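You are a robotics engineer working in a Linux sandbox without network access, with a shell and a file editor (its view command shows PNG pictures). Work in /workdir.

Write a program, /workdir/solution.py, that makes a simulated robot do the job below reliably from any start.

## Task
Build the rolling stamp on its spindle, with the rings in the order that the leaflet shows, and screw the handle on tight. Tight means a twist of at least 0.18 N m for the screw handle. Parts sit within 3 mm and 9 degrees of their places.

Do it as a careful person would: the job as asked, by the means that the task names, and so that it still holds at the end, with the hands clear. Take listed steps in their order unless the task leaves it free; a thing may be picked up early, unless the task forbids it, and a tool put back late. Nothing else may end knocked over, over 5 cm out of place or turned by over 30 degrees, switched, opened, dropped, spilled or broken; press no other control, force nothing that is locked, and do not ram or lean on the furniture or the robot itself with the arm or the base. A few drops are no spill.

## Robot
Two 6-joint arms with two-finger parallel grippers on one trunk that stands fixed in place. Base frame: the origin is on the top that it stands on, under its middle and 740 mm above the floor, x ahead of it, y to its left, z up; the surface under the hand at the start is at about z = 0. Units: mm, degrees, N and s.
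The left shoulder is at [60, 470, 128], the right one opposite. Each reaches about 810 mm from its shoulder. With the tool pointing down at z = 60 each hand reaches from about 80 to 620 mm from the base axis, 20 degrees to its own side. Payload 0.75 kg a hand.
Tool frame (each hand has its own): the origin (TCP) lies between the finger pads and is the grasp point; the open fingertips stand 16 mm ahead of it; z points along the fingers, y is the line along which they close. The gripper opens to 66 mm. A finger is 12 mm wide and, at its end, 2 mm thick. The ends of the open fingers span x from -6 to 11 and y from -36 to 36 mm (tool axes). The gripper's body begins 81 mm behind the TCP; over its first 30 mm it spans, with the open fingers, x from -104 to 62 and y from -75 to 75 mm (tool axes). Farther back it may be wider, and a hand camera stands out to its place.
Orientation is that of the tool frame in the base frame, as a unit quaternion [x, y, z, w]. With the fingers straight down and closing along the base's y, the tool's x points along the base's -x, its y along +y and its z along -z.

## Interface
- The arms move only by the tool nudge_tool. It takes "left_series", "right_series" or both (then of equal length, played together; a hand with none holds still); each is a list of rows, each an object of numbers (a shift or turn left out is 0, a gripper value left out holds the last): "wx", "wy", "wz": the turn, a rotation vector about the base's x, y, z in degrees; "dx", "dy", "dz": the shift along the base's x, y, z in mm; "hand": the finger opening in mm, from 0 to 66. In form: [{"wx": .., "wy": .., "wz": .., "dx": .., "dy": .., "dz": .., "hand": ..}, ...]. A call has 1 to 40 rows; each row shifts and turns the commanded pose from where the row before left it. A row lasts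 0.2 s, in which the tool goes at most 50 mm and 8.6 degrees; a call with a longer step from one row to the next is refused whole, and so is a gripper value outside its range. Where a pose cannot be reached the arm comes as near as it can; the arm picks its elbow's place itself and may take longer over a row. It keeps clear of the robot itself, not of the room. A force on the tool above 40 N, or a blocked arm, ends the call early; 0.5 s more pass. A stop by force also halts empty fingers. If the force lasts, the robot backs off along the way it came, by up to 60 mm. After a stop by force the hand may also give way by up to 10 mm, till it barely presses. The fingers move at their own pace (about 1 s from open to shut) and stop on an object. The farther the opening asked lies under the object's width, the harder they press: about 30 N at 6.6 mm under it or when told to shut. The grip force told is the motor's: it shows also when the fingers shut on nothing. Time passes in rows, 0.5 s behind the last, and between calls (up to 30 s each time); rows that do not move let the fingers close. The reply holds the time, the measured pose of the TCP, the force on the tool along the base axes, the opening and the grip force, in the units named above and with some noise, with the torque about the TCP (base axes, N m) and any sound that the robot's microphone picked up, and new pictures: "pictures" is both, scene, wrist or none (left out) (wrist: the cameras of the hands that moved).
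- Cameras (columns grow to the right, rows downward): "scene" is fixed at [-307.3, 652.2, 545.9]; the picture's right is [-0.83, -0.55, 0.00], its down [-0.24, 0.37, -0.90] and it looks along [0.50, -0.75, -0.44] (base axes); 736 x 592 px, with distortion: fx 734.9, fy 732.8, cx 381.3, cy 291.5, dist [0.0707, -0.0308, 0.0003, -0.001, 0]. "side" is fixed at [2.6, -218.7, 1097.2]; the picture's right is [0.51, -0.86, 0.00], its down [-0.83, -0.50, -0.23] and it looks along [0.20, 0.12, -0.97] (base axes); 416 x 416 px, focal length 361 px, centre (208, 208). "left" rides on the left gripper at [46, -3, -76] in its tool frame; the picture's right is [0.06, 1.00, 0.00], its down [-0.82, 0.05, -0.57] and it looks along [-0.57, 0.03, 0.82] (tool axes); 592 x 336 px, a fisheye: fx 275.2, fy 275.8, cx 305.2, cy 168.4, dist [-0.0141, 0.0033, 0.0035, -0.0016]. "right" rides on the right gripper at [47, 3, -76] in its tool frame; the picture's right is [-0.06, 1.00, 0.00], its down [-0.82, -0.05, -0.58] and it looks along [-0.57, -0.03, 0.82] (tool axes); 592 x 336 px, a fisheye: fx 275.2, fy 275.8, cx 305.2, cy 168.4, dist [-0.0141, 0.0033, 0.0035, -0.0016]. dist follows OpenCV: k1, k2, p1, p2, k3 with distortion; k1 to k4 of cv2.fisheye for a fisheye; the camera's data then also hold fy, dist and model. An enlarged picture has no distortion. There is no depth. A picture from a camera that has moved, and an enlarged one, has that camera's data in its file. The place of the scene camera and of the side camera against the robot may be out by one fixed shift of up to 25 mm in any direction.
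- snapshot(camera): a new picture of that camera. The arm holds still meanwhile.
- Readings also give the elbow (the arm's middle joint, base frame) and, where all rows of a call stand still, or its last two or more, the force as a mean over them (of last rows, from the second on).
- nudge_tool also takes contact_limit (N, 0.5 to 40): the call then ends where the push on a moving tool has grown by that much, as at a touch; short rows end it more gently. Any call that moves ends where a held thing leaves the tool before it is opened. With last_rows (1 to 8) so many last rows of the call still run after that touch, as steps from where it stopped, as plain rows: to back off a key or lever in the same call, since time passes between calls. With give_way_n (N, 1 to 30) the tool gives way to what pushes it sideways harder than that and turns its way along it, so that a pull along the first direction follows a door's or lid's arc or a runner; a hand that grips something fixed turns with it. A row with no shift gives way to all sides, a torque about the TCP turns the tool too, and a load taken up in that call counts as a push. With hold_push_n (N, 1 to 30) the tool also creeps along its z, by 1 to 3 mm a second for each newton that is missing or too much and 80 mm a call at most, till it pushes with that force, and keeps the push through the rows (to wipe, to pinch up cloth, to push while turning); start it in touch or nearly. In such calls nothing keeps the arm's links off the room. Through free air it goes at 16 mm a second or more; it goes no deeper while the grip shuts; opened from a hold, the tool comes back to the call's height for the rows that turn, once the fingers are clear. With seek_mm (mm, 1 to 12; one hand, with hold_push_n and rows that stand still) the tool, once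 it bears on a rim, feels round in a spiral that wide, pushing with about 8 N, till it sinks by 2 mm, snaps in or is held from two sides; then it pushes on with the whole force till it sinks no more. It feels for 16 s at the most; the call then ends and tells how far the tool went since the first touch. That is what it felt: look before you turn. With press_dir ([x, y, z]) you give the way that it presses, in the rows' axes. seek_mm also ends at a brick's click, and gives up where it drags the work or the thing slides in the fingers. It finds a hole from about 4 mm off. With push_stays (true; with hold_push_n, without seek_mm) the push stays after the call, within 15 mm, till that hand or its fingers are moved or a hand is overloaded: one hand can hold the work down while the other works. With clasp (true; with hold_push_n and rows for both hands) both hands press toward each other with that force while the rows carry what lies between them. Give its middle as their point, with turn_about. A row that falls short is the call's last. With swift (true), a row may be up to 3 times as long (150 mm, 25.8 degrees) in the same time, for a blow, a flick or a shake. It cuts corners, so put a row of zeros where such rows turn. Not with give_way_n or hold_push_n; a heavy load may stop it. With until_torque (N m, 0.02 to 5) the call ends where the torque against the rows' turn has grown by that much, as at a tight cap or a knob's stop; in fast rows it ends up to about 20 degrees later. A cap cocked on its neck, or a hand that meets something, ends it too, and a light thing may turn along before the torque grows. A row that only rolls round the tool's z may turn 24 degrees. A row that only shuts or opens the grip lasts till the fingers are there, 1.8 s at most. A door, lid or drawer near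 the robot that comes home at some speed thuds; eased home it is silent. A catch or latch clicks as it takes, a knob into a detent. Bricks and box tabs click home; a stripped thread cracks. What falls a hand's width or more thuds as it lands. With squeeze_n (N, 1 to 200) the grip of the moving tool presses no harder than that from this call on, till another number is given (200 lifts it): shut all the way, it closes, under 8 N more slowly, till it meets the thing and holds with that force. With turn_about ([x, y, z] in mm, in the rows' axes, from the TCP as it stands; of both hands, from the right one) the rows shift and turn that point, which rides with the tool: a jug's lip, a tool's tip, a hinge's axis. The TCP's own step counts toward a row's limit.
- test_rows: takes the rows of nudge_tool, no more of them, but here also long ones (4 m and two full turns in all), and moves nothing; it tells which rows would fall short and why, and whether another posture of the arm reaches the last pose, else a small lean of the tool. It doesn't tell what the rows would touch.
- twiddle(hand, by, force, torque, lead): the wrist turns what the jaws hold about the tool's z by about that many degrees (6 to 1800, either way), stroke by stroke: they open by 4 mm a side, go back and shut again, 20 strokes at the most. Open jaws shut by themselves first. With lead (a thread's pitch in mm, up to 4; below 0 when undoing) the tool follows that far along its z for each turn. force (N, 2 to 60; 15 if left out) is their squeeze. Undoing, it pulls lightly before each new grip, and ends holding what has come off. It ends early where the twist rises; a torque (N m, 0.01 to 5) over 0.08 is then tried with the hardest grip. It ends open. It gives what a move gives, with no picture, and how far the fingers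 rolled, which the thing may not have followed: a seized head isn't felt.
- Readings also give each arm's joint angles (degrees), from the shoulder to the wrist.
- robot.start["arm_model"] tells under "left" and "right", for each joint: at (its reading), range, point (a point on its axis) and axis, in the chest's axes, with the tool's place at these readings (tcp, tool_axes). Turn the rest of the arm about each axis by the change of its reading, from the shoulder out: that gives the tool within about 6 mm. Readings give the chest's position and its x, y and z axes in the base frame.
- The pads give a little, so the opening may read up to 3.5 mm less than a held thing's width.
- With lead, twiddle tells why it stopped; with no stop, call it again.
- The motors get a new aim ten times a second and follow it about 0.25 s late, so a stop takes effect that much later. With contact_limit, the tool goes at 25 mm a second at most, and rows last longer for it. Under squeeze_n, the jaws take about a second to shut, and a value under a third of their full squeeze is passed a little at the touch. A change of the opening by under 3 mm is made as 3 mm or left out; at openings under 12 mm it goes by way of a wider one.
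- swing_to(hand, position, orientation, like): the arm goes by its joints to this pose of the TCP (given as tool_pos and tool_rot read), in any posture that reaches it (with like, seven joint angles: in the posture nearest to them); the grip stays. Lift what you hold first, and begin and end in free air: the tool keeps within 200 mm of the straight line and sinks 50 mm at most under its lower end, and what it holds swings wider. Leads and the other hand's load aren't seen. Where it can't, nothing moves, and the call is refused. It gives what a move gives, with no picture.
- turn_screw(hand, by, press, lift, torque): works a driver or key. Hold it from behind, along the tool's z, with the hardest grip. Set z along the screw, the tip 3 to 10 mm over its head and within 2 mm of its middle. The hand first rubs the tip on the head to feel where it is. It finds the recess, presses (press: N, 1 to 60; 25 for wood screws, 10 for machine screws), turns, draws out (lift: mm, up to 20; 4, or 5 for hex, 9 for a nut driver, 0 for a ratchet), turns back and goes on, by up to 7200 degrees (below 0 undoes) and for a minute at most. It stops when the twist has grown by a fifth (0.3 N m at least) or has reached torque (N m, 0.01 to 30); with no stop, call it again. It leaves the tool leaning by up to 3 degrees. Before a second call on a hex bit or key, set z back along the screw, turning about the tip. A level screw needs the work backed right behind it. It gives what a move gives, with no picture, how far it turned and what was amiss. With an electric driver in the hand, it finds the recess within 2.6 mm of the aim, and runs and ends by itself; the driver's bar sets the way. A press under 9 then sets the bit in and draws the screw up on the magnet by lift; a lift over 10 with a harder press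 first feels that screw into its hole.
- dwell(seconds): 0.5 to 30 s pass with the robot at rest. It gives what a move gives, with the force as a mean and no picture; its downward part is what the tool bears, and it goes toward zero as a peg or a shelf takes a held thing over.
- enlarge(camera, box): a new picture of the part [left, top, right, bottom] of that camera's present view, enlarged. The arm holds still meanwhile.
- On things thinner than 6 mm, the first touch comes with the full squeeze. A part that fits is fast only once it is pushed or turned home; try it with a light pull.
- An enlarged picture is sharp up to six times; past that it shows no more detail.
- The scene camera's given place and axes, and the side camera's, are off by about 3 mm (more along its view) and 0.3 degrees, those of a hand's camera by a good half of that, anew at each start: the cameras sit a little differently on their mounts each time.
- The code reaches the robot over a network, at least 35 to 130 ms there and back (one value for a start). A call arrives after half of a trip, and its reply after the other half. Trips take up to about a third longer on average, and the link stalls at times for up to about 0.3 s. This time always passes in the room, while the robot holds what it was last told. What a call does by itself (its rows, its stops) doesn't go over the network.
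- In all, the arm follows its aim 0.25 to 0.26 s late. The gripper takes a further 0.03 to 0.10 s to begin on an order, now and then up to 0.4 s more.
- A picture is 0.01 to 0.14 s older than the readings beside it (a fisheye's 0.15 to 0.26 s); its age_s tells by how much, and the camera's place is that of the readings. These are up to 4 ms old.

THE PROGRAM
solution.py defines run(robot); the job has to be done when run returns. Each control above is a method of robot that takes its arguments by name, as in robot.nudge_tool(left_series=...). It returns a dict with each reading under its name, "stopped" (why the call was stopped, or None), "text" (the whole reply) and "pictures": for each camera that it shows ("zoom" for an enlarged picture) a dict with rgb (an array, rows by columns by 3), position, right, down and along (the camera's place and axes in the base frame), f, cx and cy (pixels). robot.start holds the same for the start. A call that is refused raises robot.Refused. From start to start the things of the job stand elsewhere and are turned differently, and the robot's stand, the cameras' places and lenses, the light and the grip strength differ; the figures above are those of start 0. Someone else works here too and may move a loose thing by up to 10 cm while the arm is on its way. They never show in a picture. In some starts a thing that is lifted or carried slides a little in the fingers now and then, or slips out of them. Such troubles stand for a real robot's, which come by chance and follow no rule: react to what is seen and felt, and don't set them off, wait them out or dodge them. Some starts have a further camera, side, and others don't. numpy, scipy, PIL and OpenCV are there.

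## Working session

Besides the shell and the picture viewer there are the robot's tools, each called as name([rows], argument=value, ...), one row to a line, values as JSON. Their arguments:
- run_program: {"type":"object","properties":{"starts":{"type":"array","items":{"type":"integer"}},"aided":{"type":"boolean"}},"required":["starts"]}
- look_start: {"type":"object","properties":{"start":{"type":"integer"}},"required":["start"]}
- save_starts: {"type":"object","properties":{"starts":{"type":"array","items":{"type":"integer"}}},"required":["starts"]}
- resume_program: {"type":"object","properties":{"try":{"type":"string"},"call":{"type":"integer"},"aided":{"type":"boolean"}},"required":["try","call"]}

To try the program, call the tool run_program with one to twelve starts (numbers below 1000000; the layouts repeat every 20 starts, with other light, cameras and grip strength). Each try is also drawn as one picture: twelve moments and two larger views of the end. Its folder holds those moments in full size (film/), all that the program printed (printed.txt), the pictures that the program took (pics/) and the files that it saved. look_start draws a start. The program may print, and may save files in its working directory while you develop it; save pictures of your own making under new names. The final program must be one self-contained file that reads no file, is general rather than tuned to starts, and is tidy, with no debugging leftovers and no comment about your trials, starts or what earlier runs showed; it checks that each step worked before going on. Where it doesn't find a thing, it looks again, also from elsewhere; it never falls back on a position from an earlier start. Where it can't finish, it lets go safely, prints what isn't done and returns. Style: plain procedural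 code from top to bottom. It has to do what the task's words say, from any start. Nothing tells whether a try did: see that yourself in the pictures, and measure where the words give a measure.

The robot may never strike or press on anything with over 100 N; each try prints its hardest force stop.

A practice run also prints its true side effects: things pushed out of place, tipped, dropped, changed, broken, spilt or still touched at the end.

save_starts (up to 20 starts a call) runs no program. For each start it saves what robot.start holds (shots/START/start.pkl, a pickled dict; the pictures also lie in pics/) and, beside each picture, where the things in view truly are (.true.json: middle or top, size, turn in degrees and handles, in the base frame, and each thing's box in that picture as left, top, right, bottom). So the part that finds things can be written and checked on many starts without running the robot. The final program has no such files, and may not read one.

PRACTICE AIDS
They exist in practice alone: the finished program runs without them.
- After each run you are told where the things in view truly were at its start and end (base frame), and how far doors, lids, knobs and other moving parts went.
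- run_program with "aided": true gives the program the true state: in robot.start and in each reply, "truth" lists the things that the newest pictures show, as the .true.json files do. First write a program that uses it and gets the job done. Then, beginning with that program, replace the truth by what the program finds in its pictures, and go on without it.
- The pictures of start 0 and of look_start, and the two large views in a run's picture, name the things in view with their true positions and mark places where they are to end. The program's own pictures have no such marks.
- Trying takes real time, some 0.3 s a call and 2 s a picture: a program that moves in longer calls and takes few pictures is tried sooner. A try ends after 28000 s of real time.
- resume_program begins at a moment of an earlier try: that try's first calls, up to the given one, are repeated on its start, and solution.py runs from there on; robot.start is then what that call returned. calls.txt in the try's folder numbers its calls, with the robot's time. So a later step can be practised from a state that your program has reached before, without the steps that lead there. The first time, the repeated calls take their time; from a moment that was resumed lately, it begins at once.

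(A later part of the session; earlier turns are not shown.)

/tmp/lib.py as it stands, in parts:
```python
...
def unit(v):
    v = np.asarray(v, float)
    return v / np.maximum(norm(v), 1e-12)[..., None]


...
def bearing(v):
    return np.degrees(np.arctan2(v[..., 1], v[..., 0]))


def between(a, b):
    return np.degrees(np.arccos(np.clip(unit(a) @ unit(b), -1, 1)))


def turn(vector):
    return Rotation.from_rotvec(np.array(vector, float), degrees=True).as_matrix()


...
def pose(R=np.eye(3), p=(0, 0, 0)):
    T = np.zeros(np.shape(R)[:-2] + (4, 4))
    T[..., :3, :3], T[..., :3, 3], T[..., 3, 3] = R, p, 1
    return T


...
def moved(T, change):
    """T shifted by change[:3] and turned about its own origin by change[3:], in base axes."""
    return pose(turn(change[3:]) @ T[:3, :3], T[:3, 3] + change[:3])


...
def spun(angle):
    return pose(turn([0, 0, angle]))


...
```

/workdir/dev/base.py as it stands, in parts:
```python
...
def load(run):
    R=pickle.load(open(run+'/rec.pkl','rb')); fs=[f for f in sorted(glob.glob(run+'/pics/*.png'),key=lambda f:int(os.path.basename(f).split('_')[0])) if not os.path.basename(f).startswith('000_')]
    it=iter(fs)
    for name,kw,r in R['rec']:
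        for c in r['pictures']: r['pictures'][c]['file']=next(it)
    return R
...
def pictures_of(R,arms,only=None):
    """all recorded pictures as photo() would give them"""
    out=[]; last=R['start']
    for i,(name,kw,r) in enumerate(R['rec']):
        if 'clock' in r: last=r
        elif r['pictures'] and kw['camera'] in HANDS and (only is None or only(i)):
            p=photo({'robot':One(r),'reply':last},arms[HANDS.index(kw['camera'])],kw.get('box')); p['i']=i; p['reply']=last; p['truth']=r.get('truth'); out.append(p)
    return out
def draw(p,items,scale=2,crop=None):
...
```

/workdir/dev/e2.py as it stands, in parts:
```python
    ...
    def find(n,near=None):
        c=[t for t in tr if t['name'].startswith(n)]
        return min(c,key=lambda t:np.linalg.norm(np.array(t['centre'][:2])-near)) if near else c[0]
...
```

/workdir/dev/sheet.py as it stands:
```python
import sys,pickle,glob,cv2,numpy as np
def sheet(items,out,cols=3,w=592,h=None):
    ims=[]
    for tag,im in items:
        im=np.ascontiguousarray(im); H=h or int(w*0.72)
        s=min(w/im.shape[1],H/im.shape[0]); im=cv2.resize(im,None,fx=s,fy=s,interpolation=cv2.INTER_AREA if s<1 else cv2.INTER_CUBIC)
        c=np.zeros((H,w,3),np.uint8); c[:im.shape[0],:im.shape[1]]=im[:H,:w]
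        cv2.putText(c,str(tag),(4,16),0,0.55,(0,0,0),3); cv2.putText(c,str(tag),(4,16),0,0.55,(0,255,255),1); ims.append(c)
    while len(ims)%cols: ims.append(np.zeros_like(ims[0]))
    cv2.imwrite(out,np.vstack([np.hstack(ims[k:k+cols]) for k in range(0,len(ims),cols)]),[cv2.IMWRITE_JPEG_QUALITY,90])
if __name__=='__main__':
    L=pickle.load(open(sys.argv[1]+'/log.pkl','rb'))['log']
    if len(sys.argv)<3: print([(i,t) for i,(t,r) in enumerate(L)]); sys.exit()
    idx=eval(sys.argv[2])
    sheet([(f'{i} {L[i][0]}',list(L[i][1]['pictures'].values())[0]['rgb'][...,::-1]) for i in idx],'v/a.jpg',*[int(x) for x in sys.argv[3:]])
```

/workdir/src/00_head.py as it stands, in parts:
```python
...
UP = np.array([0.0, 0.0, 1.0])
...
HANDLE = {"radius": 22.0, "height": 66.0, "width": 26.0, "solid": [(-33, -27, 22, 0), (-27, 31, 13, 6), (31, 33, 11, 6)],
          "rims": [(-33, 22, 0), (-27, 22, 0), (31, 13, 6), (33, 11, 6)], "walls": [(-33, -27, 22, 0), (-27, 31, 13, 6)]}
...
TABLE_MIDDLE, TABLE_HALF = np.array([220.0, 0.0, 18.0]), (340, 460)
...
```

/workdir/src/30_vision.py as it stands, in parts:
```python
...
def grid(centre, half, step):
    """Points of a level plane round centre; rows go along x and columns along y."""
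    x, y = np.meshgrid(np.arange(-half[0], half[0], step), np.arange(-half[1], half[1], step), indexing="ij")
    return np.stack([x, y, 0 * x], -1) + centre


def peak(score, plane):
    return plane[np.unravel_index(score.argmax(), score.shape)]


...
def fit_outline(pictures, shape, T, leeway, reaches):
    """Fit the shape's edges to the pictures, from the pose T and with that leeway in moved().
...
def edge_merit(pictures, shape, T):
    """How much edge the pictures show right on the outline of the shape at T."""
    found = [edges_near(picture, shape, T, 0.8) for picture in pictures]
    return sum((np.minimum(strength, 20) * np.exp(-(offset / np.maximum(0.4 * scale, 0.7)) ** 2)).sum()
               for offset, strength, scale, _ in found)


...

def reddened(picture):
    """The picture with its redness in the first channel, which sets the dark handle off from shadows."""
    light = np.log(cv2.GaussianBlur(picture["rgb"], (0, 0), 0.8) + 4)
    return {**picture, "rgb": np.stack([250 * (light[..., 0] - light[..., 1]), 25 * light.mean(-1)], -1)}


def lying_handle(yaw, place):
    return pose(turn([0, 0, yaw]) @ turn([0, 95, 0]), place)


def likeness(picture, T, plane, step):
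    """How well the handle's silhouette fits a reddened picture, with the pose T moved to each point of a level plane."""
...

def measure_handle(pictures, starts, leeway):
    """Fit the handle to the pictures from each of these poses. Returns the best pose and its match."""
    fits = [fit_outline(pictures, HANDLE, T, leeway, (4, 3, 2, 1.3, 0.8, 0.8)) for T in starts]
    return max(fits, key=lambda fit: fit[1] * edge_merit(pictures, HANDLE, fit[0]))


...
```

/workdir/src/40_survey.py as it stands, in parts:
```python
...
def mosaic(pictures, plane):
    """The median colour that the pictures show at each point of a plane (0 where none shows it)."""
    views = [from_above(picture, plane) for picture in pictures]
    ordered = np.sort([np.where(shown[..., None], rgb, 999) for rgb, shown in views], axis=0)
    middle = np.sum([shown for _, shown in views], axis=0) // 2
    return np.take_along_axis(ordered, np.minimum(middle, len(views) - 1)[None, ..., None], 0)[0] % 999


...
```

run_program(starts=[46,48,41,49])

```text
start 46: the program crashed; ended at 170 s after 91 calls; force stops 0; side effects: stamp handle is still touched; picture: runs/019_start46/film.png
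truly, at the start (base frame, mm): red stamp ring middle [335.0, 255.0, 16.0], turned -90.0 degrees; white spacer middle [255.0, -120.0, 13.0], turned 90.0 degrees; blue stamp ring middle [266.0, 329.0, 16.0], turned -19.0 degrees; white spacer middle [161.0, -218.0, 4.0], turned 39.0 degrees; yellow stamp ring middle [424.0, 317.0, 16.0], turned -14.0 degrees; white spacer middle [335.0, -120.0, 13.0], turned 90.0 degrees; green stamp ring middle [335.0, 160.0, 16.0], turned -39.0 degrees; white spacer middle [365.0, -246.0, 13.0], turned 46.0 degrees; orange stamp ring middle [132.0, 306.0, 7.0], turned 116.0 degrees; white spacer middle [476.0, 62.0, 13.0], turned 130.0 degrees; purple stamp ring middle [467.0, 162.0, 16.0], turned 102.0 degrees; screw handle middle [442.0, -243.0, 27.0], turned -91.0 degrees; stamp spindle middle [325.0, 20.0, 114.0], turned -90.0 degrees; rolling stamp work board middle [365.0, 20.0, 25.0], turned -90.0 degrees; rolling stamp leaflet middle [641.0, -52.0, 133.0], turned -89.0 degrees
truly, at the end (base frame, mm): red stamp ring middle [335.0, 255.0, 16.0], turned -90.0 degrees; white spacer middle [255.0, -120.0, 13.0], turned 90.0 degrees; blue stamp ring middle [266.0, 329.0, 16.0], turned -19.0 degrees; white spacer middle [161.0, -218.0, 4.0], turned 39.0 degrees; yellow stamp ring middle [424.0, 317.0, 16.0], turned -14.0 degrees; white spacer middle [335.0, -120.0, 13.0], turned 90.0 degrees; green stamp ring middle [335.0, 160.0, 16.0], turned -39.0 degrees; white spacer middle [365.0, -246.0, 13.0], turned 46.0 degrees; orange stamp ring middle [132.0, 306.0, 7.0], turned 116.0 degrees; white spacer middle [476.0, 62.0, 13.0], turned 130.0 degrees; purple stamp ring middle [467.0, 162.0, 16.0], turned 102.0 degrees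; screw handle middle [410.0, -125.0, 51.0], turned -120.0 degrees; rolling stamp work board middle [365.0, 20.0, 25.0], turned -90.0 degrees; stamp spindle middle [325.0, 20.0, 114.0], turned -90.0 degrees; rolling stamp leaflet middle [641.0, -52.0, 133.0], turned -89.0 degrees
Traceback (most recent call last):
  File "solution.py", line 1811, in run
    try: _run(p)
         ~~~~^^^
  File "solution.py", line 1783, in run
    add_handle(bot, world)
    ~~~~~~~~~~^^^^^^^^^^^^
  File "solution.py", line 1762, in add_handle
    arm = pick_handle(bot, world)
  File "solution.py", line 1537, in pick_handle
    travel(bot, world, arm, shifted(rest @ inverse(arm["held"]["pose"]), UP * 45))
    ~~~~~~^^^^^^^^^^^^^^^^^^^^^^^^^^^^^^^^^^^^^^^^^^^^^^^^^^^^^^^^^^^^^^^^^^^^^^^^
  File "solution.py", line 444, in travel
    way = route(world, arm, joints_now(bot, arm), joints_for(arm, T), reading(bot, arm, "opening"))
  File "solution.py", line 439, in route
    raise Failed("no clear way for the %s arm" % arm["hand"])
<run_path>.Failed: no clear way for the left arm

start 48: the program ran to its end; ended at 338 s after 160 calls; force stops 0; side effects: none; picture: runs/019_start48/film.png
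truly, at the start (base frame, mm): red stamp ring middle [335.0, 155.0, 16.0], turned -90.0 degrees; white spacer middle [255.0, -220.0, 13.0], turned 90.0 degrees; blue stamp ring middle [255.0, 60.0, 16.0], turned -73.0 degrees; white spacer middle [190.0, -284.0, 9.0], turned 175.0 degrees; yellow stamp ring middle [470.0, 214.0, 16.0], turned 105.0 degrees; white spacer middle [335.0, -220.0, 13.0], turned 90.0 degrees; green stamp ring middle [335.0, 60.0, 16.0], turned -39.0 degrees; white spacer middle [267.0, -332.0, 13.0], turned -136.0 degrees; orange stamp ring middle [224.0, 218.0, 16.0], turned -3.0 degrees; white spacer middle [473.0, -69.0, 13.0], turned 166.0 degrees; purple stamp ring middle [463.0, 53.0, 16.0], turned 59.0 degrees; screw handle middle [488.0, -303.0, 27.0], turned 5.0 degrees; stamp spindle middle [325.0, -80.0, 114.0], turned -90.0 degrees; rolling stamp work board middle [365.0, -80.0, 25.0], turned -90.0 degrees; rolling stamp leaflet middle [640.0, -80.0, 133.0], turned -90.0 degrees
truly, at the end (base frame, mm): red stamp ring middle [335.0, 155.0, 16.0], turned -90.0 degrees; white spacer middle [255.0, -220.0, 13.0], turned 90.0 degrees; blue stamp ring middle [255.0, 60.0, 16.0], turned -73.0 degrees; white spacer middle [190.0, -284.0, 9.0], turned 175.0 degrees; yellow stamp ring middle [470.0, 214.0, 16.0], turned 105.0 degrees; white spacer middle [335.0, -220.0, 13.0], turned 90.0 degrees; green stamp ring middle [335.0, 60.0, 16.0], turned -39.0 degrees; white spacer middle [267.0, -332.0, 13.0], turned -136.0 degrees; orange stamp ring middle [224.0, 218.0, 16.0], turned -4.0 degrees; white spacer middle [473.0, -69.0, 13.0], turned 166.0 degrees; purple stamp ring middle [463.0, 53.0, 16.0], turned 59.0 degrees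; screw handle middle [325.0, -80.0, 236.0], turned -7.0 degrees; stamp spindle middle [325.0, -80.0, 114.0], turned -93.0 degrees; rolling stamp work board middle [365.0, -80.0, 25.0], turned -90.0 degrees
The handle is tight, with 0.52 N m.

start 41: the program ran to its end; ended at 362 s after 187 calls; force stops 0; side effects: none; picture: runs/019_start41/film.png
truly, at the start (base frame, mm): red stamp ring middle [235.0, 205.0, 16.0], turned -90.0 degrees; white spacer middle [155.0, -170.0, 13.0], turned 90.0 degrees; blue stamp ring middle [155.0, 110.0, 16.0], turned -73.0 degrees; white spacer middle [141.0, -266.0, 13.0], turned 67.0 degrees; yellow stamp ring middle [357.0, 259.0, 16.0], turned 19.0 degrees; white spacer middle [48.0, -143.0, 4.0], turned -133.0 degrees; green stamp ring middle [235.0, 110.0, 16.0], turned -39.0 degrees; white spacer middle [235.0, -265.0, 13.0], turned 90.0 degrees; orange stamp ring middle [153.0, 261.0, 16.0], turned -105.0 degrees; white spacer middle [389.0, -206.0, 13.0], turned 45.0 degrees; purple stamp ring middle [379.0, -127.0, 16.0], turned 122.0 degrees; screw handle middle [252.0, -370.0, 23.0], turned -57.0 degrees; stamp spindle middle [225.0, -30.0, 114.0], turned -90.0 degrees; rolling stamp work board middle [265.0, -30.0, 25.0], turned -90.0 degrees; rolling stamp leaflet middle [540.0, -30.0, 133.0], turned -90.0 degrees
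truly, at the end (base frame, mm): red stamp ring middle [235.0, 205.0, 16.0], turned -90.0 degrees; white spacer middle [155.0, -170.0, 13.0], turned 90.0 degrees; blue stamp ring middle [155.0, 110.0, 16.0], turned -73.0 degrees; white spacer middle [141.0, -266.0, 13.0], turned 67.0 degrees; yellow stamp ring middle [357.0, 259.0, 16.0], turned 19.0 degrees; white spacer middle [48.0, -143.0, 4.0], turned -133.0 degrees; green stamp ring middle [235.0, 110.0, 16.0], turned -39.0 degrees; white spacer middle [235.0, -265.0, 13.0], turned 90.0 degrees; orange stamp ring middle [153.0, 261.0, 16.0], turned -105.0 degrees; white spacer middle [389.0, -206.0, 13.0], turned 45.0 degrees; purple stamp ring middle [379.0, -127.0, 16.0], turned 122.0 degrees; screw handle middle [225.0, -30.0, 236.0], turned -113.0 degrees
The handle is tight, with 0.45 N m.

start 49: the program crashed; ended at 136 s after 58 calls; force stops 0; side effects: none; picture: runs/019_start49/film.png
truly, at the start (base frame, mm): red stamp ring middle [285.0, 205.0, 16.0], turned -90.0 degrees; white spacer middle [205.0, -170.0, 13.0], turned 90.0 degrees; blue stamp ring middle [205.0, 110.0, 16.0], turned -73.0 degrees; white spacer middle [139.0, -182.0, 9.0], turned 165.0 degrees; yellow stamp ring middle [416.0, 242.0, 16.0], turned 90.0 degrees; white spacer middle [285.0, -170.0, 13.0], turned 90.0 degrees; green stamp ring middle [285.0, 110.0, 16.0], turned -39.0 degrees; white spacer middle [33.0, -162.0, 4.0], turned -52.0 degrees; orange stamp ring middle [205.0, 205.0, 16.0], turned -22.0 degrees; white spacer middle [439.0, -134.0, 13.0], turned 158.0 degrees; purple stamp ring middle [441.0, 67.0, 16.0], turned 54.0 degrees; screw handle middle [357.0, -292.0, 27.0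], turned 135.0 degrees; stamp spindle middle [275.0, -30.0, 114.0], turned -90.0 degrees; rolling stamp work board middle [315.0, -30.0, 25.0], turned -90.0 degrees; rolling stamp leaflet middle [590.0, -30.0, 133.0], turned -90.0 degrees
truly, at the end (base frame, mm): red stamp ring middle [285.0, 205.0, 16.0], turned -90.0 degrees; white spacer middle [205.0, -170.0, 13.0], turned 90.0 degrees; blue stamp ring middle [205.0, 110.0, 16.0], turned -73.0 degrees; white spacer middle [139.0, -182.0, 9.0], turned 165.0 degrees; yellow stamp ring middle [416.0, 242.0, 16.0], turned 90.0 degrees; white spacer middle [285.0, -170.0, 13.0], turned 90.0 degrees; green stamp ring middle [285.0, 110.0, 16.0], turned -39.0 degrees; white spacer middle [33.0, -162.0, 4.0], turned -52.0 degrees; orange stamp ring middle [205.0, 205.0, 16.0], turned -22.0 degrees; white spacer middle [439.0, -134.0, 13.0], turned 158.0 degrees; purple stamp ring middle [441.0, 67.0, 16.0], turned 54.0 degrees; screw handle middle [357.0, -292.0, 27.0], turned 135.0 degrees; stamp spindle middle [275.0, -30.0, 114.0], turned -90.0 degrees
Traceback (most recent call last):
  File "solution.py", line 1811, in run
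    try: _run(p)
         ~~~~^^^
  File "solution.py", line 1783, in run
    add_handle(bot, world)
    ~~~~~~~~~~^^^^^^^^^^^^
  File "solution.py", line 1762, in add_handle
    arm = pick_handle(bot, world)
  File "solution.py", line 1523, in pick_handle
    raise Failed("the handle is not in sight")
<run_path>.Failed: the handle is not in sight
```

```bash
cd /workdir && cat > lg.sh <<'EOF'
#!/bin/bash
# lg.sh RUN [from line] : the log without the routine lines
for r in $1; do echo "== $r"; grep -v -E "settled|fingers|adjust|  stand|stock|^  File|^    |Traceback|^$" $r/log.txt | tail -n +${2:-1} | cut -c1-${3:-190}; done
EOF
chmod +x lg.sh; ./lg.sh "runs/019_start48"; ./lg.sh "runs/019_start46 runs/019_start49"; ./lg.sh runs/019_start41 | grep -v flats
```

```text
== runs/019_start48
  44   81.6 stand [325.96 -79.08   0.02] 0.8199488491048593
  44   81.6 handle spot [ 489. -286.   24.] 0.99115044
  48  105.9 handle 0.72 3.50 [ 489.6  -302.67   26.83] -86.0 95.0
  51  109.3 handle 0.69 3.09 [ 489.64 -302.8    27.01] -86.0 95.1
  51  109.3 handle plan 15.792088143832448 right [   0.46   32.62   97.42   55.55   68.21 -124.69] [ 395.96 -329.08   42.  ] [0. 0. 1.] [ 37.89  30.81  92.27 -28.35  93.06 -34.23]
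  54  118.7 handle close 0.78 [-2.18  2.69 -0.38] [ 0.44  0.64 -0.12]
  62  127.7 shut handle 24.7 [1.59 0.53 0.18]
  65  134.6 held handle 0.78 [-0.34  0.25 -2.66] [ 0.08  0.51 -0.32] [-4.44  0.25  4.53] [ 0.71 -0.   -0.71]
  73  150.0 handle 0.72 2.75 [ 396.79 -331.12   42.24] 94.0 0.1
  76  160.0 handle close 0.81 [-1.84  0.04 -0.03] [ 0.12 -0.02 -0.43]
  80  165.4 shut handle 25.2 [-0.9  -0.29 -1.3 ]
  83  171.5 held handle 0.84 [ 0.87  0.74 -1.43] [ 0.33 -0.14  0.9 ] [ 0.1   0.74 -8.72] [ 0.    0.01 -1.  ]
  88  177.1 tip 0.87 [-0.65 -0.58 -0.02] [-0.04 -0.13  0.14]
  90  178.9 held handle 0.82 [ 0.02 -0.27  0.01] [-0.03  0.1  -0.41] [ 0.12  0.47 -8.72] [ 0.    0.01 -1.  ]
 102  192.5 lowered 5.8 [ 0.77  0.32 -5.76] [8.8, 13.2, 11.2] 0.39029919985989164
 103  192.5 held handle 0.83 [-0.23  0.14 -0.17] [-0.43  0.2  -0.37] [-0.11  0.61 -8.89] [-0. -0. -1.]
 103  192.5 depth 5.6
 106  198.2    flats [ 0.03 -0.65  0.55] -149.7
 109  208.8 stroke 299 False 0.04 25.2 [ 0.22  0.75 22.25] [-0.5, -0.2, 0.1]
 111  213.9    flats [ 0.33  0.55 -0.11] -149.7
 114  224.6 stroke 599 False 0.06 25.2 [ 0.32  1.25 20.46] [5.3, 6.8, 6.0]
 116  230.1    flats [-0.47 -0.05 -0.59] -149.9
 119  240.9 stroke 899 False 0.05 25.2 [-0.17  0.54 18.74] [5.1, 7.0, 5.2]
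 121  246.3    flats [-0.47 -0.36  1.14] -149.9
 124  257.4 stroke 1199 False 0.03 25.2 [-0.57  0.45 20.14] [-2.6, -3.1, -0.7]
 126  262.9    flats [ 0.24 -0.66  1.09] -149.7
 129  273.6 stroke 1499 False 0.06 25.2 [-0.06 -0.06 18.95] [-4.0, -6.3, -0.5]
 131  278.8    flats [ 0.34 -0.46  1.53] -149.4
 133  288.7 stroke 1799 False 0.02 25.2 [-0.46  0.54 18.75] [3.4, 5.9, 2.4]
 135  294.1    flats [ 0.54 -1.06  1.47] -149.6
 137  304.0 stroke 2098 False 0.02 25.2 [-0.36 -0.27 17.84] [2.3, 3.7, 3.1]
 139  309.9    flats [ 0.25 -0.66  0.81] -149.7
 141  313.5 STOP stopped in row 9 (right hand): the torque grew by the amount asked; the commanded pose is now the measured one
 141  313.5 stroke 2153 True -0.04 25.2 [-0.35 -0.47 16.75] [5.5, 6.9, 6.3]
 144  317.6    flats [0.04 0.54 1.04] -36.7
 146  320.1    tighten -0.04 25.2 -34.1
 147  321.3    tighten -0.01 25.2 -31.8
 148  322.5    tighten 0.25 25.2 -30.1
 149  323.7    tighten 0.24 25.2 -27.8
 150  325.0    tighten 0.36 25.2 -25.5
 151  326.2    tighten 0.52 25.4 -23.9
 157  332.7 on spindle 0.92 [-0.47  0.58  0.44] 0.17455618688697333
== runs/019_start46
  44   81.4 stand [324.61  20.12  -0.04] 0.8342916884474647
  44   81.4 handle spot [ 441. -235.   24.] 0.8847144
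  47  104.3 handle 0.74 2.81 [ 442.69 -242.11   26.59] 179.0 94.9
  50  107.7 handle 0.74 2.88 [ 442.49 -241.77   26.1 ] 179.0 94.1
  50  107.7 handle plan 117.06613068878372 right [30.33 25.77 92.22  0.33 62.38 30.69] [ 414.61 -129.88   27.  ] [-0.86  0.5  -0.09] [43.49 33.15 79.25 -0.26 67.26 73.59]
  53  114.8 handle close 0.73 [ 1.24 -0.55  0.8 ] [-0.27 -0.61 -0.13]
  65  127.4 shut handle 24.8 [ 0.81 -0.2   0.21]
  68  131.2 held handle 0.72 [ 0.1   0.15 -0.12] [ 0.81 -0.54  0.49] [1.75 0.15 0.73] [0.99 0.01 0.11]
  77  146.9 handle 0.71 2.98 [ 411.74 -128.96   26.96] 150.0 95.1
  77  146.9 handle plan 28.350253217857666 left [-67.99  53.3   56.73  50.46  38.3  -70.23] [474.61 250.12  42.  ] [0. 0. 1.] [-42.85  43.61  68.05  36.83  95.42  51.52]
  81  159.0 handle close 0.73 [1.05 0.06 0.02] [ 0.02 -0.35  0.1 ]
  90  168.5 shut handle 24.8 [0.76 0.22 0.39]
<run_path>.Failed: no clear way for the left arm
== runs/019_start49
  44   78.5 stand [278.28 -29.38  -0.02] 0.8299516908212561
  44   78.5 handle spot [-120.  272.   24.] 0.80076426
  49  113.5 handle 0.13 0.80 [-118.99   76.77   25.03] 88.0 94.0
  56  131.0 handle 0.10 0.80 [-118.59   78.45   24.6 ] 86.0 94.6
<run_path>.Failed: the handle is not in sight
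== runs/019_start41
  44   79.4 stand [219.97 -32.13   0.1 ] 0.8139114724480578
  44   79.4 handle spot [ 249. -370.   24.] 1.0
  47  104.1 handle 0.48 1.41 [ 244.54 -371.91   21.74] -146.0 100.8
  50  108.4 handle 0.51 1.12 [ 242.89 -374.9    25.07] -144.0 96.5
  53  112.5 handle 0.42 1.31 [ 246.27 -372.23   23.84] -144.0 97.3
  56  117.0 handle 0.53 1.21 [ 244.63 -374.91   26.95] -147.0 102.8
  56  117.0 handle plan 63.094193020155785 right [ 28.74   3.68 131.25  -1.39  67.27  -3.  ] [ 369.97 -302.13   27.  ] [ 0.5  -0.86 -0.09] [ 45.38  16.57 115.09 -33.11  61.47 -55.1 ]
  59  123.7 handle close 0.69 [-0.13  2.79 -2.74] [ 0.47 -0.85 -0.39]
  63  129.0 shut handle 24.8 [ 0.16 -0.09 -0.31]
  66  134.3 held handle 0.72 [-2.92  0.21 -7.63] [-0.48 13.58 -0.6 ] [ 1.16  0.21 -1.91] [0.92 0.   0.38]
  75  146.1 handle 0.60 2.89 [ 369.55 -302.54   26.82] -60.0 96.4
  75  146.1 handle plan 12.219291611366899 right [   3.61   26.68  110.18   46.12   77.38 -140.97] [ 249.97 -162.13   42.  ] [0. 0. 1.] [42.69 30.72 92.63 28.8  92.62 34.46]
  78  151.8 handle close 0.69 [-1.09  1.34 -1.36] [-7.03 12.18  1.46]
  84  158.6 shut handle 24.8 [-0.11  0.52 -0.48]
  87  166.0 held handle 0.83 [-0.82  1.1  -4.62] [0.11 0.59 0.2 ] [-4.22  1.1   3.15] [ 0.7   0.   -0.72]
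  96  178.7 handle 0.64 2.68 [ 252.28 -160.11   41.9 ] 157.0 0.4
  99  189.1 handle close 0.76 [-1.08 -0.4  -0.49] [ 0.05 -0.17 -2.59]
 103  194.3 shut handle 25.4 [-0.31 -0.41 -1.28]
 106  200.1 held handle 0.76 [-0.19  0.06 -1.9 ] [ 0.45 -0.01  0.83] [-0.79  0.06 -8.8 ] [ 0.01  0.   -1.  ]
 110  204.3 tip 0.92 [-0.23 -0.59  0.  ] [-0.01 -0.19 -0.02]
 112  206.1 held handle 0.79 [ 0.39 -0.44 -0.05] [-0.08 -0.13  0.2 ] [-0.39 -0.38 -8.85] [ 0.01  0.   -1.  ]
 124  218.6 lowered 5.9 [-1.24  0.84 -5.86] [3.2, 7.8, 4.2] 0.32760938145393215
 125  218.6 held handle 0.78 [-0.26  0.23  0.34] [ 0.29  0.27 -0.06] [-0.65 -0.15 -8.51] [ 0.    0.01 -1.  ]
 125  218.6 depth 6.2
 131  234.1 stroke 300 False 0.06 25.4 [-0.22  0.46 21.73] [-2.7, -6.5, 0.8]
 135  248.8 stroke 599 False 0.08 25.4 [-0.12  0.35 20.55] [1.8, 6.1, 2.2]
 140  264.1 stroke 899 False 0.04 25.4 [ 0.18  0.45 21.05] [2.6, 8.5, 7.2]
 145  279.8 stroke 1199 False 0.04 25.4 [ 0.68  0.74 18.93] [3.8, 8.6, 6.9]
 153  298.1 stroke 1498 False 0.04 25.4 [-1.   -0.77 17.99] [-1.0, -2.9, -0.4]
 157  312.7 stroke 1798 False 0.05 25.4 [-1.49 -0.16 19.56] [2.7, 6.6, 2.4]
 162  328.1 stroke 2097 False 0.09 25.4 [-0.41 -0.27 18.44] [0.5, 2.0, -1.6]
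 167  337.5 STOP stopped in row 8 (right hand): the torque grew by the amount asked; the commanded pose is now the measured one
 167  337.5 stroke 2149 True -0.03 25.4 [ 0.7  -0.09 15.18] [2.3, 6.8, 6.0]
 172  343.1    tighten 0.01 25.4 -37.2
 173  344.3    tighten 0.24 25.4 -35.4
 174  345.4    tighten 0.24 25.4 -33.0
 175  346.6    tighten 0.23 25.4 -30.7
 176  347.8    tighten 0.22 25.4 -28.2
 177  348.9    tighten 0.33 25.4 -25.9
 178  350.1    tighten 0.45 25.4 -24.1
 184  356.5 on spindle 0.93 [-0.69  0.19  0.52] 0.1914256871023534
```

```bash
cd /workdir && cat > dev/t20.py <<'EOF'
exec(open('/workdir/dev/base.py').read())
R=load('runs/019_start49'); arms=R['keep']['arms'][0][1]
P=pictures_of(R,arms,lambda i:i<45)
for p in P: p['free']=p['arm']['free']
plane = grid(TABLE_MIDDLE * [1, 1, 0] + UP * 24, TABLE_HALF, 3.0)
a=mosaic(P,plane).astype(np.uint8)[::-1,::-1,::-1]
R=load('runs/019_start41'); arms=R['keep']['arms'][0][1]
items=[('49',cv2.resize(a,None,fx=2,fy=2))]
for p in pictures_of(R,arms,lambda i:i+1 in (47,50,53,56,59)):
    F=[(s,T,'') for i,(s,T) in R['keep']['fit'] if i==p['i']+1]
    p['rgb']=255*(p['rgb']/255)**0.7
    items.append((str(p['i']+1),draw(p,F,1,60)))
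sheet(items,'v/a.jpg',3,460,380)
EOF
python3 dev/t20.py
```

```text
(no output)
```

View /workdir/v/a.jpg

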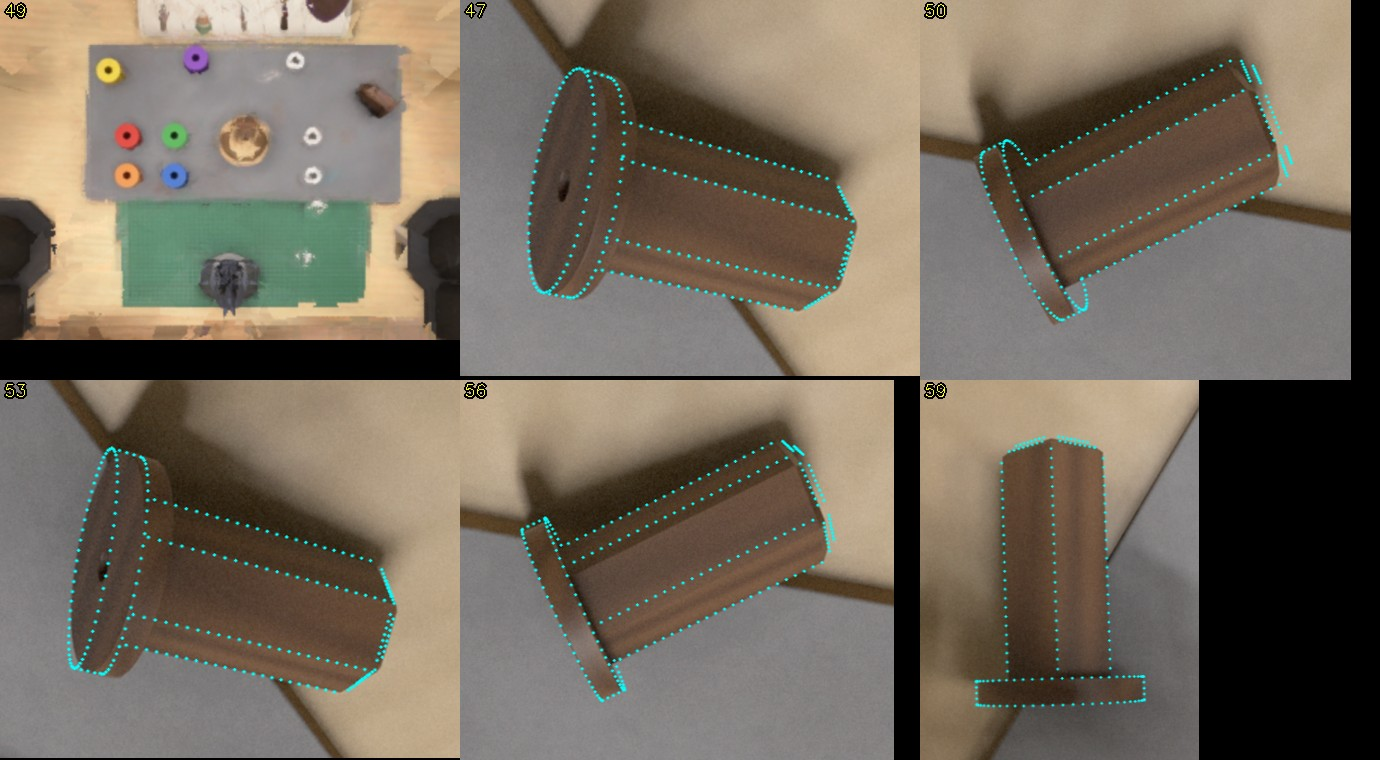

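```bash
cd /workdir && python3 - <<'EOF'
p='src/30_vision.py'; s=open(p).read()
a=s.index('def reddened('); b=s.index('def lying_handle(')
s=s[:a]+'''def reddened(picture, red=150, light=100, blur=0.5):
    """The picture as redness and lightness, on a log scale, which sets the dark handle off from shadows."""
    log = np.log(cv2.GaussianBlur(picture["rgb"], (0, 0), blur) + 5)
    return {**picture, "rgb": np.stack([red * (log[..., 0] - log[..., 1]), light * log.mean(-1)], -1)}


'''+s[b:]
s=s.replace('''def lying_handle(yaw, place):
    return pose(turn([0, 0, yaw]) @ turn([0, 95, 0]), place)''','''def lying_handle(yaw, place, lean=95):
    return pose(turn([0, 0, yaw]) @ turn([0, lean, 0]), place)''')
a=s.index('def measure_handle(')
s=s[:a]+'''def measure_handle(picture, starts, leeway):
    """Fit the handle to a picture from each of these poses. Returns the best pose and its match."""
    pictures = [reddened(picture)]
    fits = [fit_outline(pictures, HANDLE, T, leeway, (4, 3, 2, 1.3, 0.8, 0.8)) for T in starts]
    return max(fits, key=lambda fit: fit[1] * edge_merit(pictures, HANDLE, fit[0]))


def refine_handle(picture, T):
    """Fit a handle that stands or lies about at T. Returns its pose and the match."""
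    if T[2, 2] > 0.9:
        starts = [T @ spun(spin) for spin in (0, 15, -15, 30)]
    else:
        across = unit(np.cross(UP, T[:3, 2]))
        starts = [moved(T, np.r_[0, 0, 0, across * lean]) @ spun(spin) for lean in (0, 8, -8) for spin in (0, 20, -20)]
    T, _ = measure_handle(picture, starts, [5, 5, 5, 8, 8, 8])
    starts = [T] + [moved(T, step * way) for step in np.diag([2.0, 2, 3, 5, 5, 5]) for way in (1, -1)]
    return measure_handle(picture, starts, [4, 4, 4, 6, 6, 6])


def handle_in(picture, centre, half, step=1.6):
    """The handle, lying or standing within half (x, y) of centre, as the picture shows it best."""
    red, best = reddened(picture, 250, 0, 0.8), (0.0, pose(p=centre))
    for _ in range(2):
        found = []
        for T in [lying_handle(yaw, centre) for yaw in range(0, 360, 12)] + [pose(p=centre + UP * 15)]:
            plane = grid(T[:3, 3], np.add(half, 50), step)
            score = likeness(red, T, plane, step)
            found.append((score.max(), pose(T[:3, :3], peak(score, plane))))
        best = max(found, key=lambda find: find[0])
        centre, half = np.r_[best[1][:2, 3], centre[2]], (15, 15)
    return best
'''
open(p,'w').write(s)
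EOF
cat > dev/t21.py <<'EOF'
exec(open('/workdir/dev/base.py').read())
import time
items=[]
for run in ('019_start41','019_start46','019_start48','019_start49'):
    R=load('runs/'+run); arms=R['keep']['arms'][0][1]
    F={i:T for i,(s,T) in R['keep']['fit'] if s['height']==66} if 0 else {i:T for i,(s,T) in R['keep']['fit'] if s.get('height')==66}
    for p in pictures_of(R,arms,lambda i:i+1 in F and R['rec'][i][0]=='enlarge'):
        T0=F[p['i']+1]
        if T0[2,3]>100: continue
        t=time.time(); sc,T=handle_in(p,np.r_[T0[:2,3],26],(15,15)); T,m=refine_handle(p,T)
        print(run,p['i']+1,'%.2f %.2f'%(sc,m),T[:3,3],bearing(T[:3,2]).round(),between(T[:3,2],UP).round(1),'%.1fs'%(time.time()-t))
        p['rgb']=255*(p['rgb']/255)**0.7
        if run.endswith('41'): items.append((str(p['i']+1),draw(p,[(HANDLE,T,'')],1,60)))
sheet(items[:8],'v/a.jpg',4,360,300)
EOF
python3 dev/t21.py
```

```text
019_start41 47 1.30 0.91 [ 244.29 -372.57   22.24] -148.0 103.7 1.4s
019_start41 50 1.16 0.86 [ 244.64 -371.9    23.11] -148.0 104.3 1.3s
019_start41 53 1.28 0.93 [ 244.25 -372.62   22.24] -148.0 103.7 1.3s
019_start41 56 1.18 0.87 [ 244.73 -371.91   23.16] -148.0 104.1 1.3s
019_start41 59 1.39 0.89 [ 244.87 -371.81   22.13] -148.0 103.3 1.3s
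019_start41 75 2.77 0.81 [ 369.83 -302.75   27.23] -60.0 95.4 1.3s
019_start41 78 3.69 0.79 [ 368.97 -302.03   26.5 ] -60.0 94.8 1.3s
019_start41 96 2.77 0.78 [ 252.21 -159.97   42.36] 137.0 0.2 1.2s
019_start41 99 2.55 0.88 [ 251.06 -160.5    41.67] -16.0 0.2 1.2s
019_start46 47 2.52 0.92 [ 442.59 -242.13   26.67] 179.0 94.7 1.3s
019_start46 50 2.60 0.90 [ 442.49 -242.07   26.4 ] 179.0 94.3 1.4s
019_start46 53 3.33 0.92 [ 443.9  -242.33   26.79] 179.0 95.8 1.3s
019_start46 77 1.99 0.81 [ 411.55 -129.28   27.12] 150.0 95.0 1.4s
019_start46 81 2.18 0.23 [ 407.55 -128.88   40.83] -42.0 0.9 1.1s
019_start48 48 3.04 0.97 [ 489.57 -302.55   27.13] -86.0 95.2 1.2s
019_start48 51 2.85 0.90 [ 489.63 -302.75   27.25] -86.0 95.3 1.2s
019_start48 54 3.15 0.97 [ 487.65 -300.83   27.19] -85.0 95.1 1.2s
019_start48 73 2.54 0.89 [ 396.78 -331.02   42.57] 100.0 0.1 1.1s
019_start48 76 1.87 0.90 [ 394.98 -331.11   42.45] -72.0 0.2 1.1s
019_start49 49 0.78 0.30 [-119.6    83.59   26.35] 89.0 103.3 1.3s
019_start49 56 0.79 0.27 [-119.35   81.23   25.79] 88.0 117.5 1.2s
```

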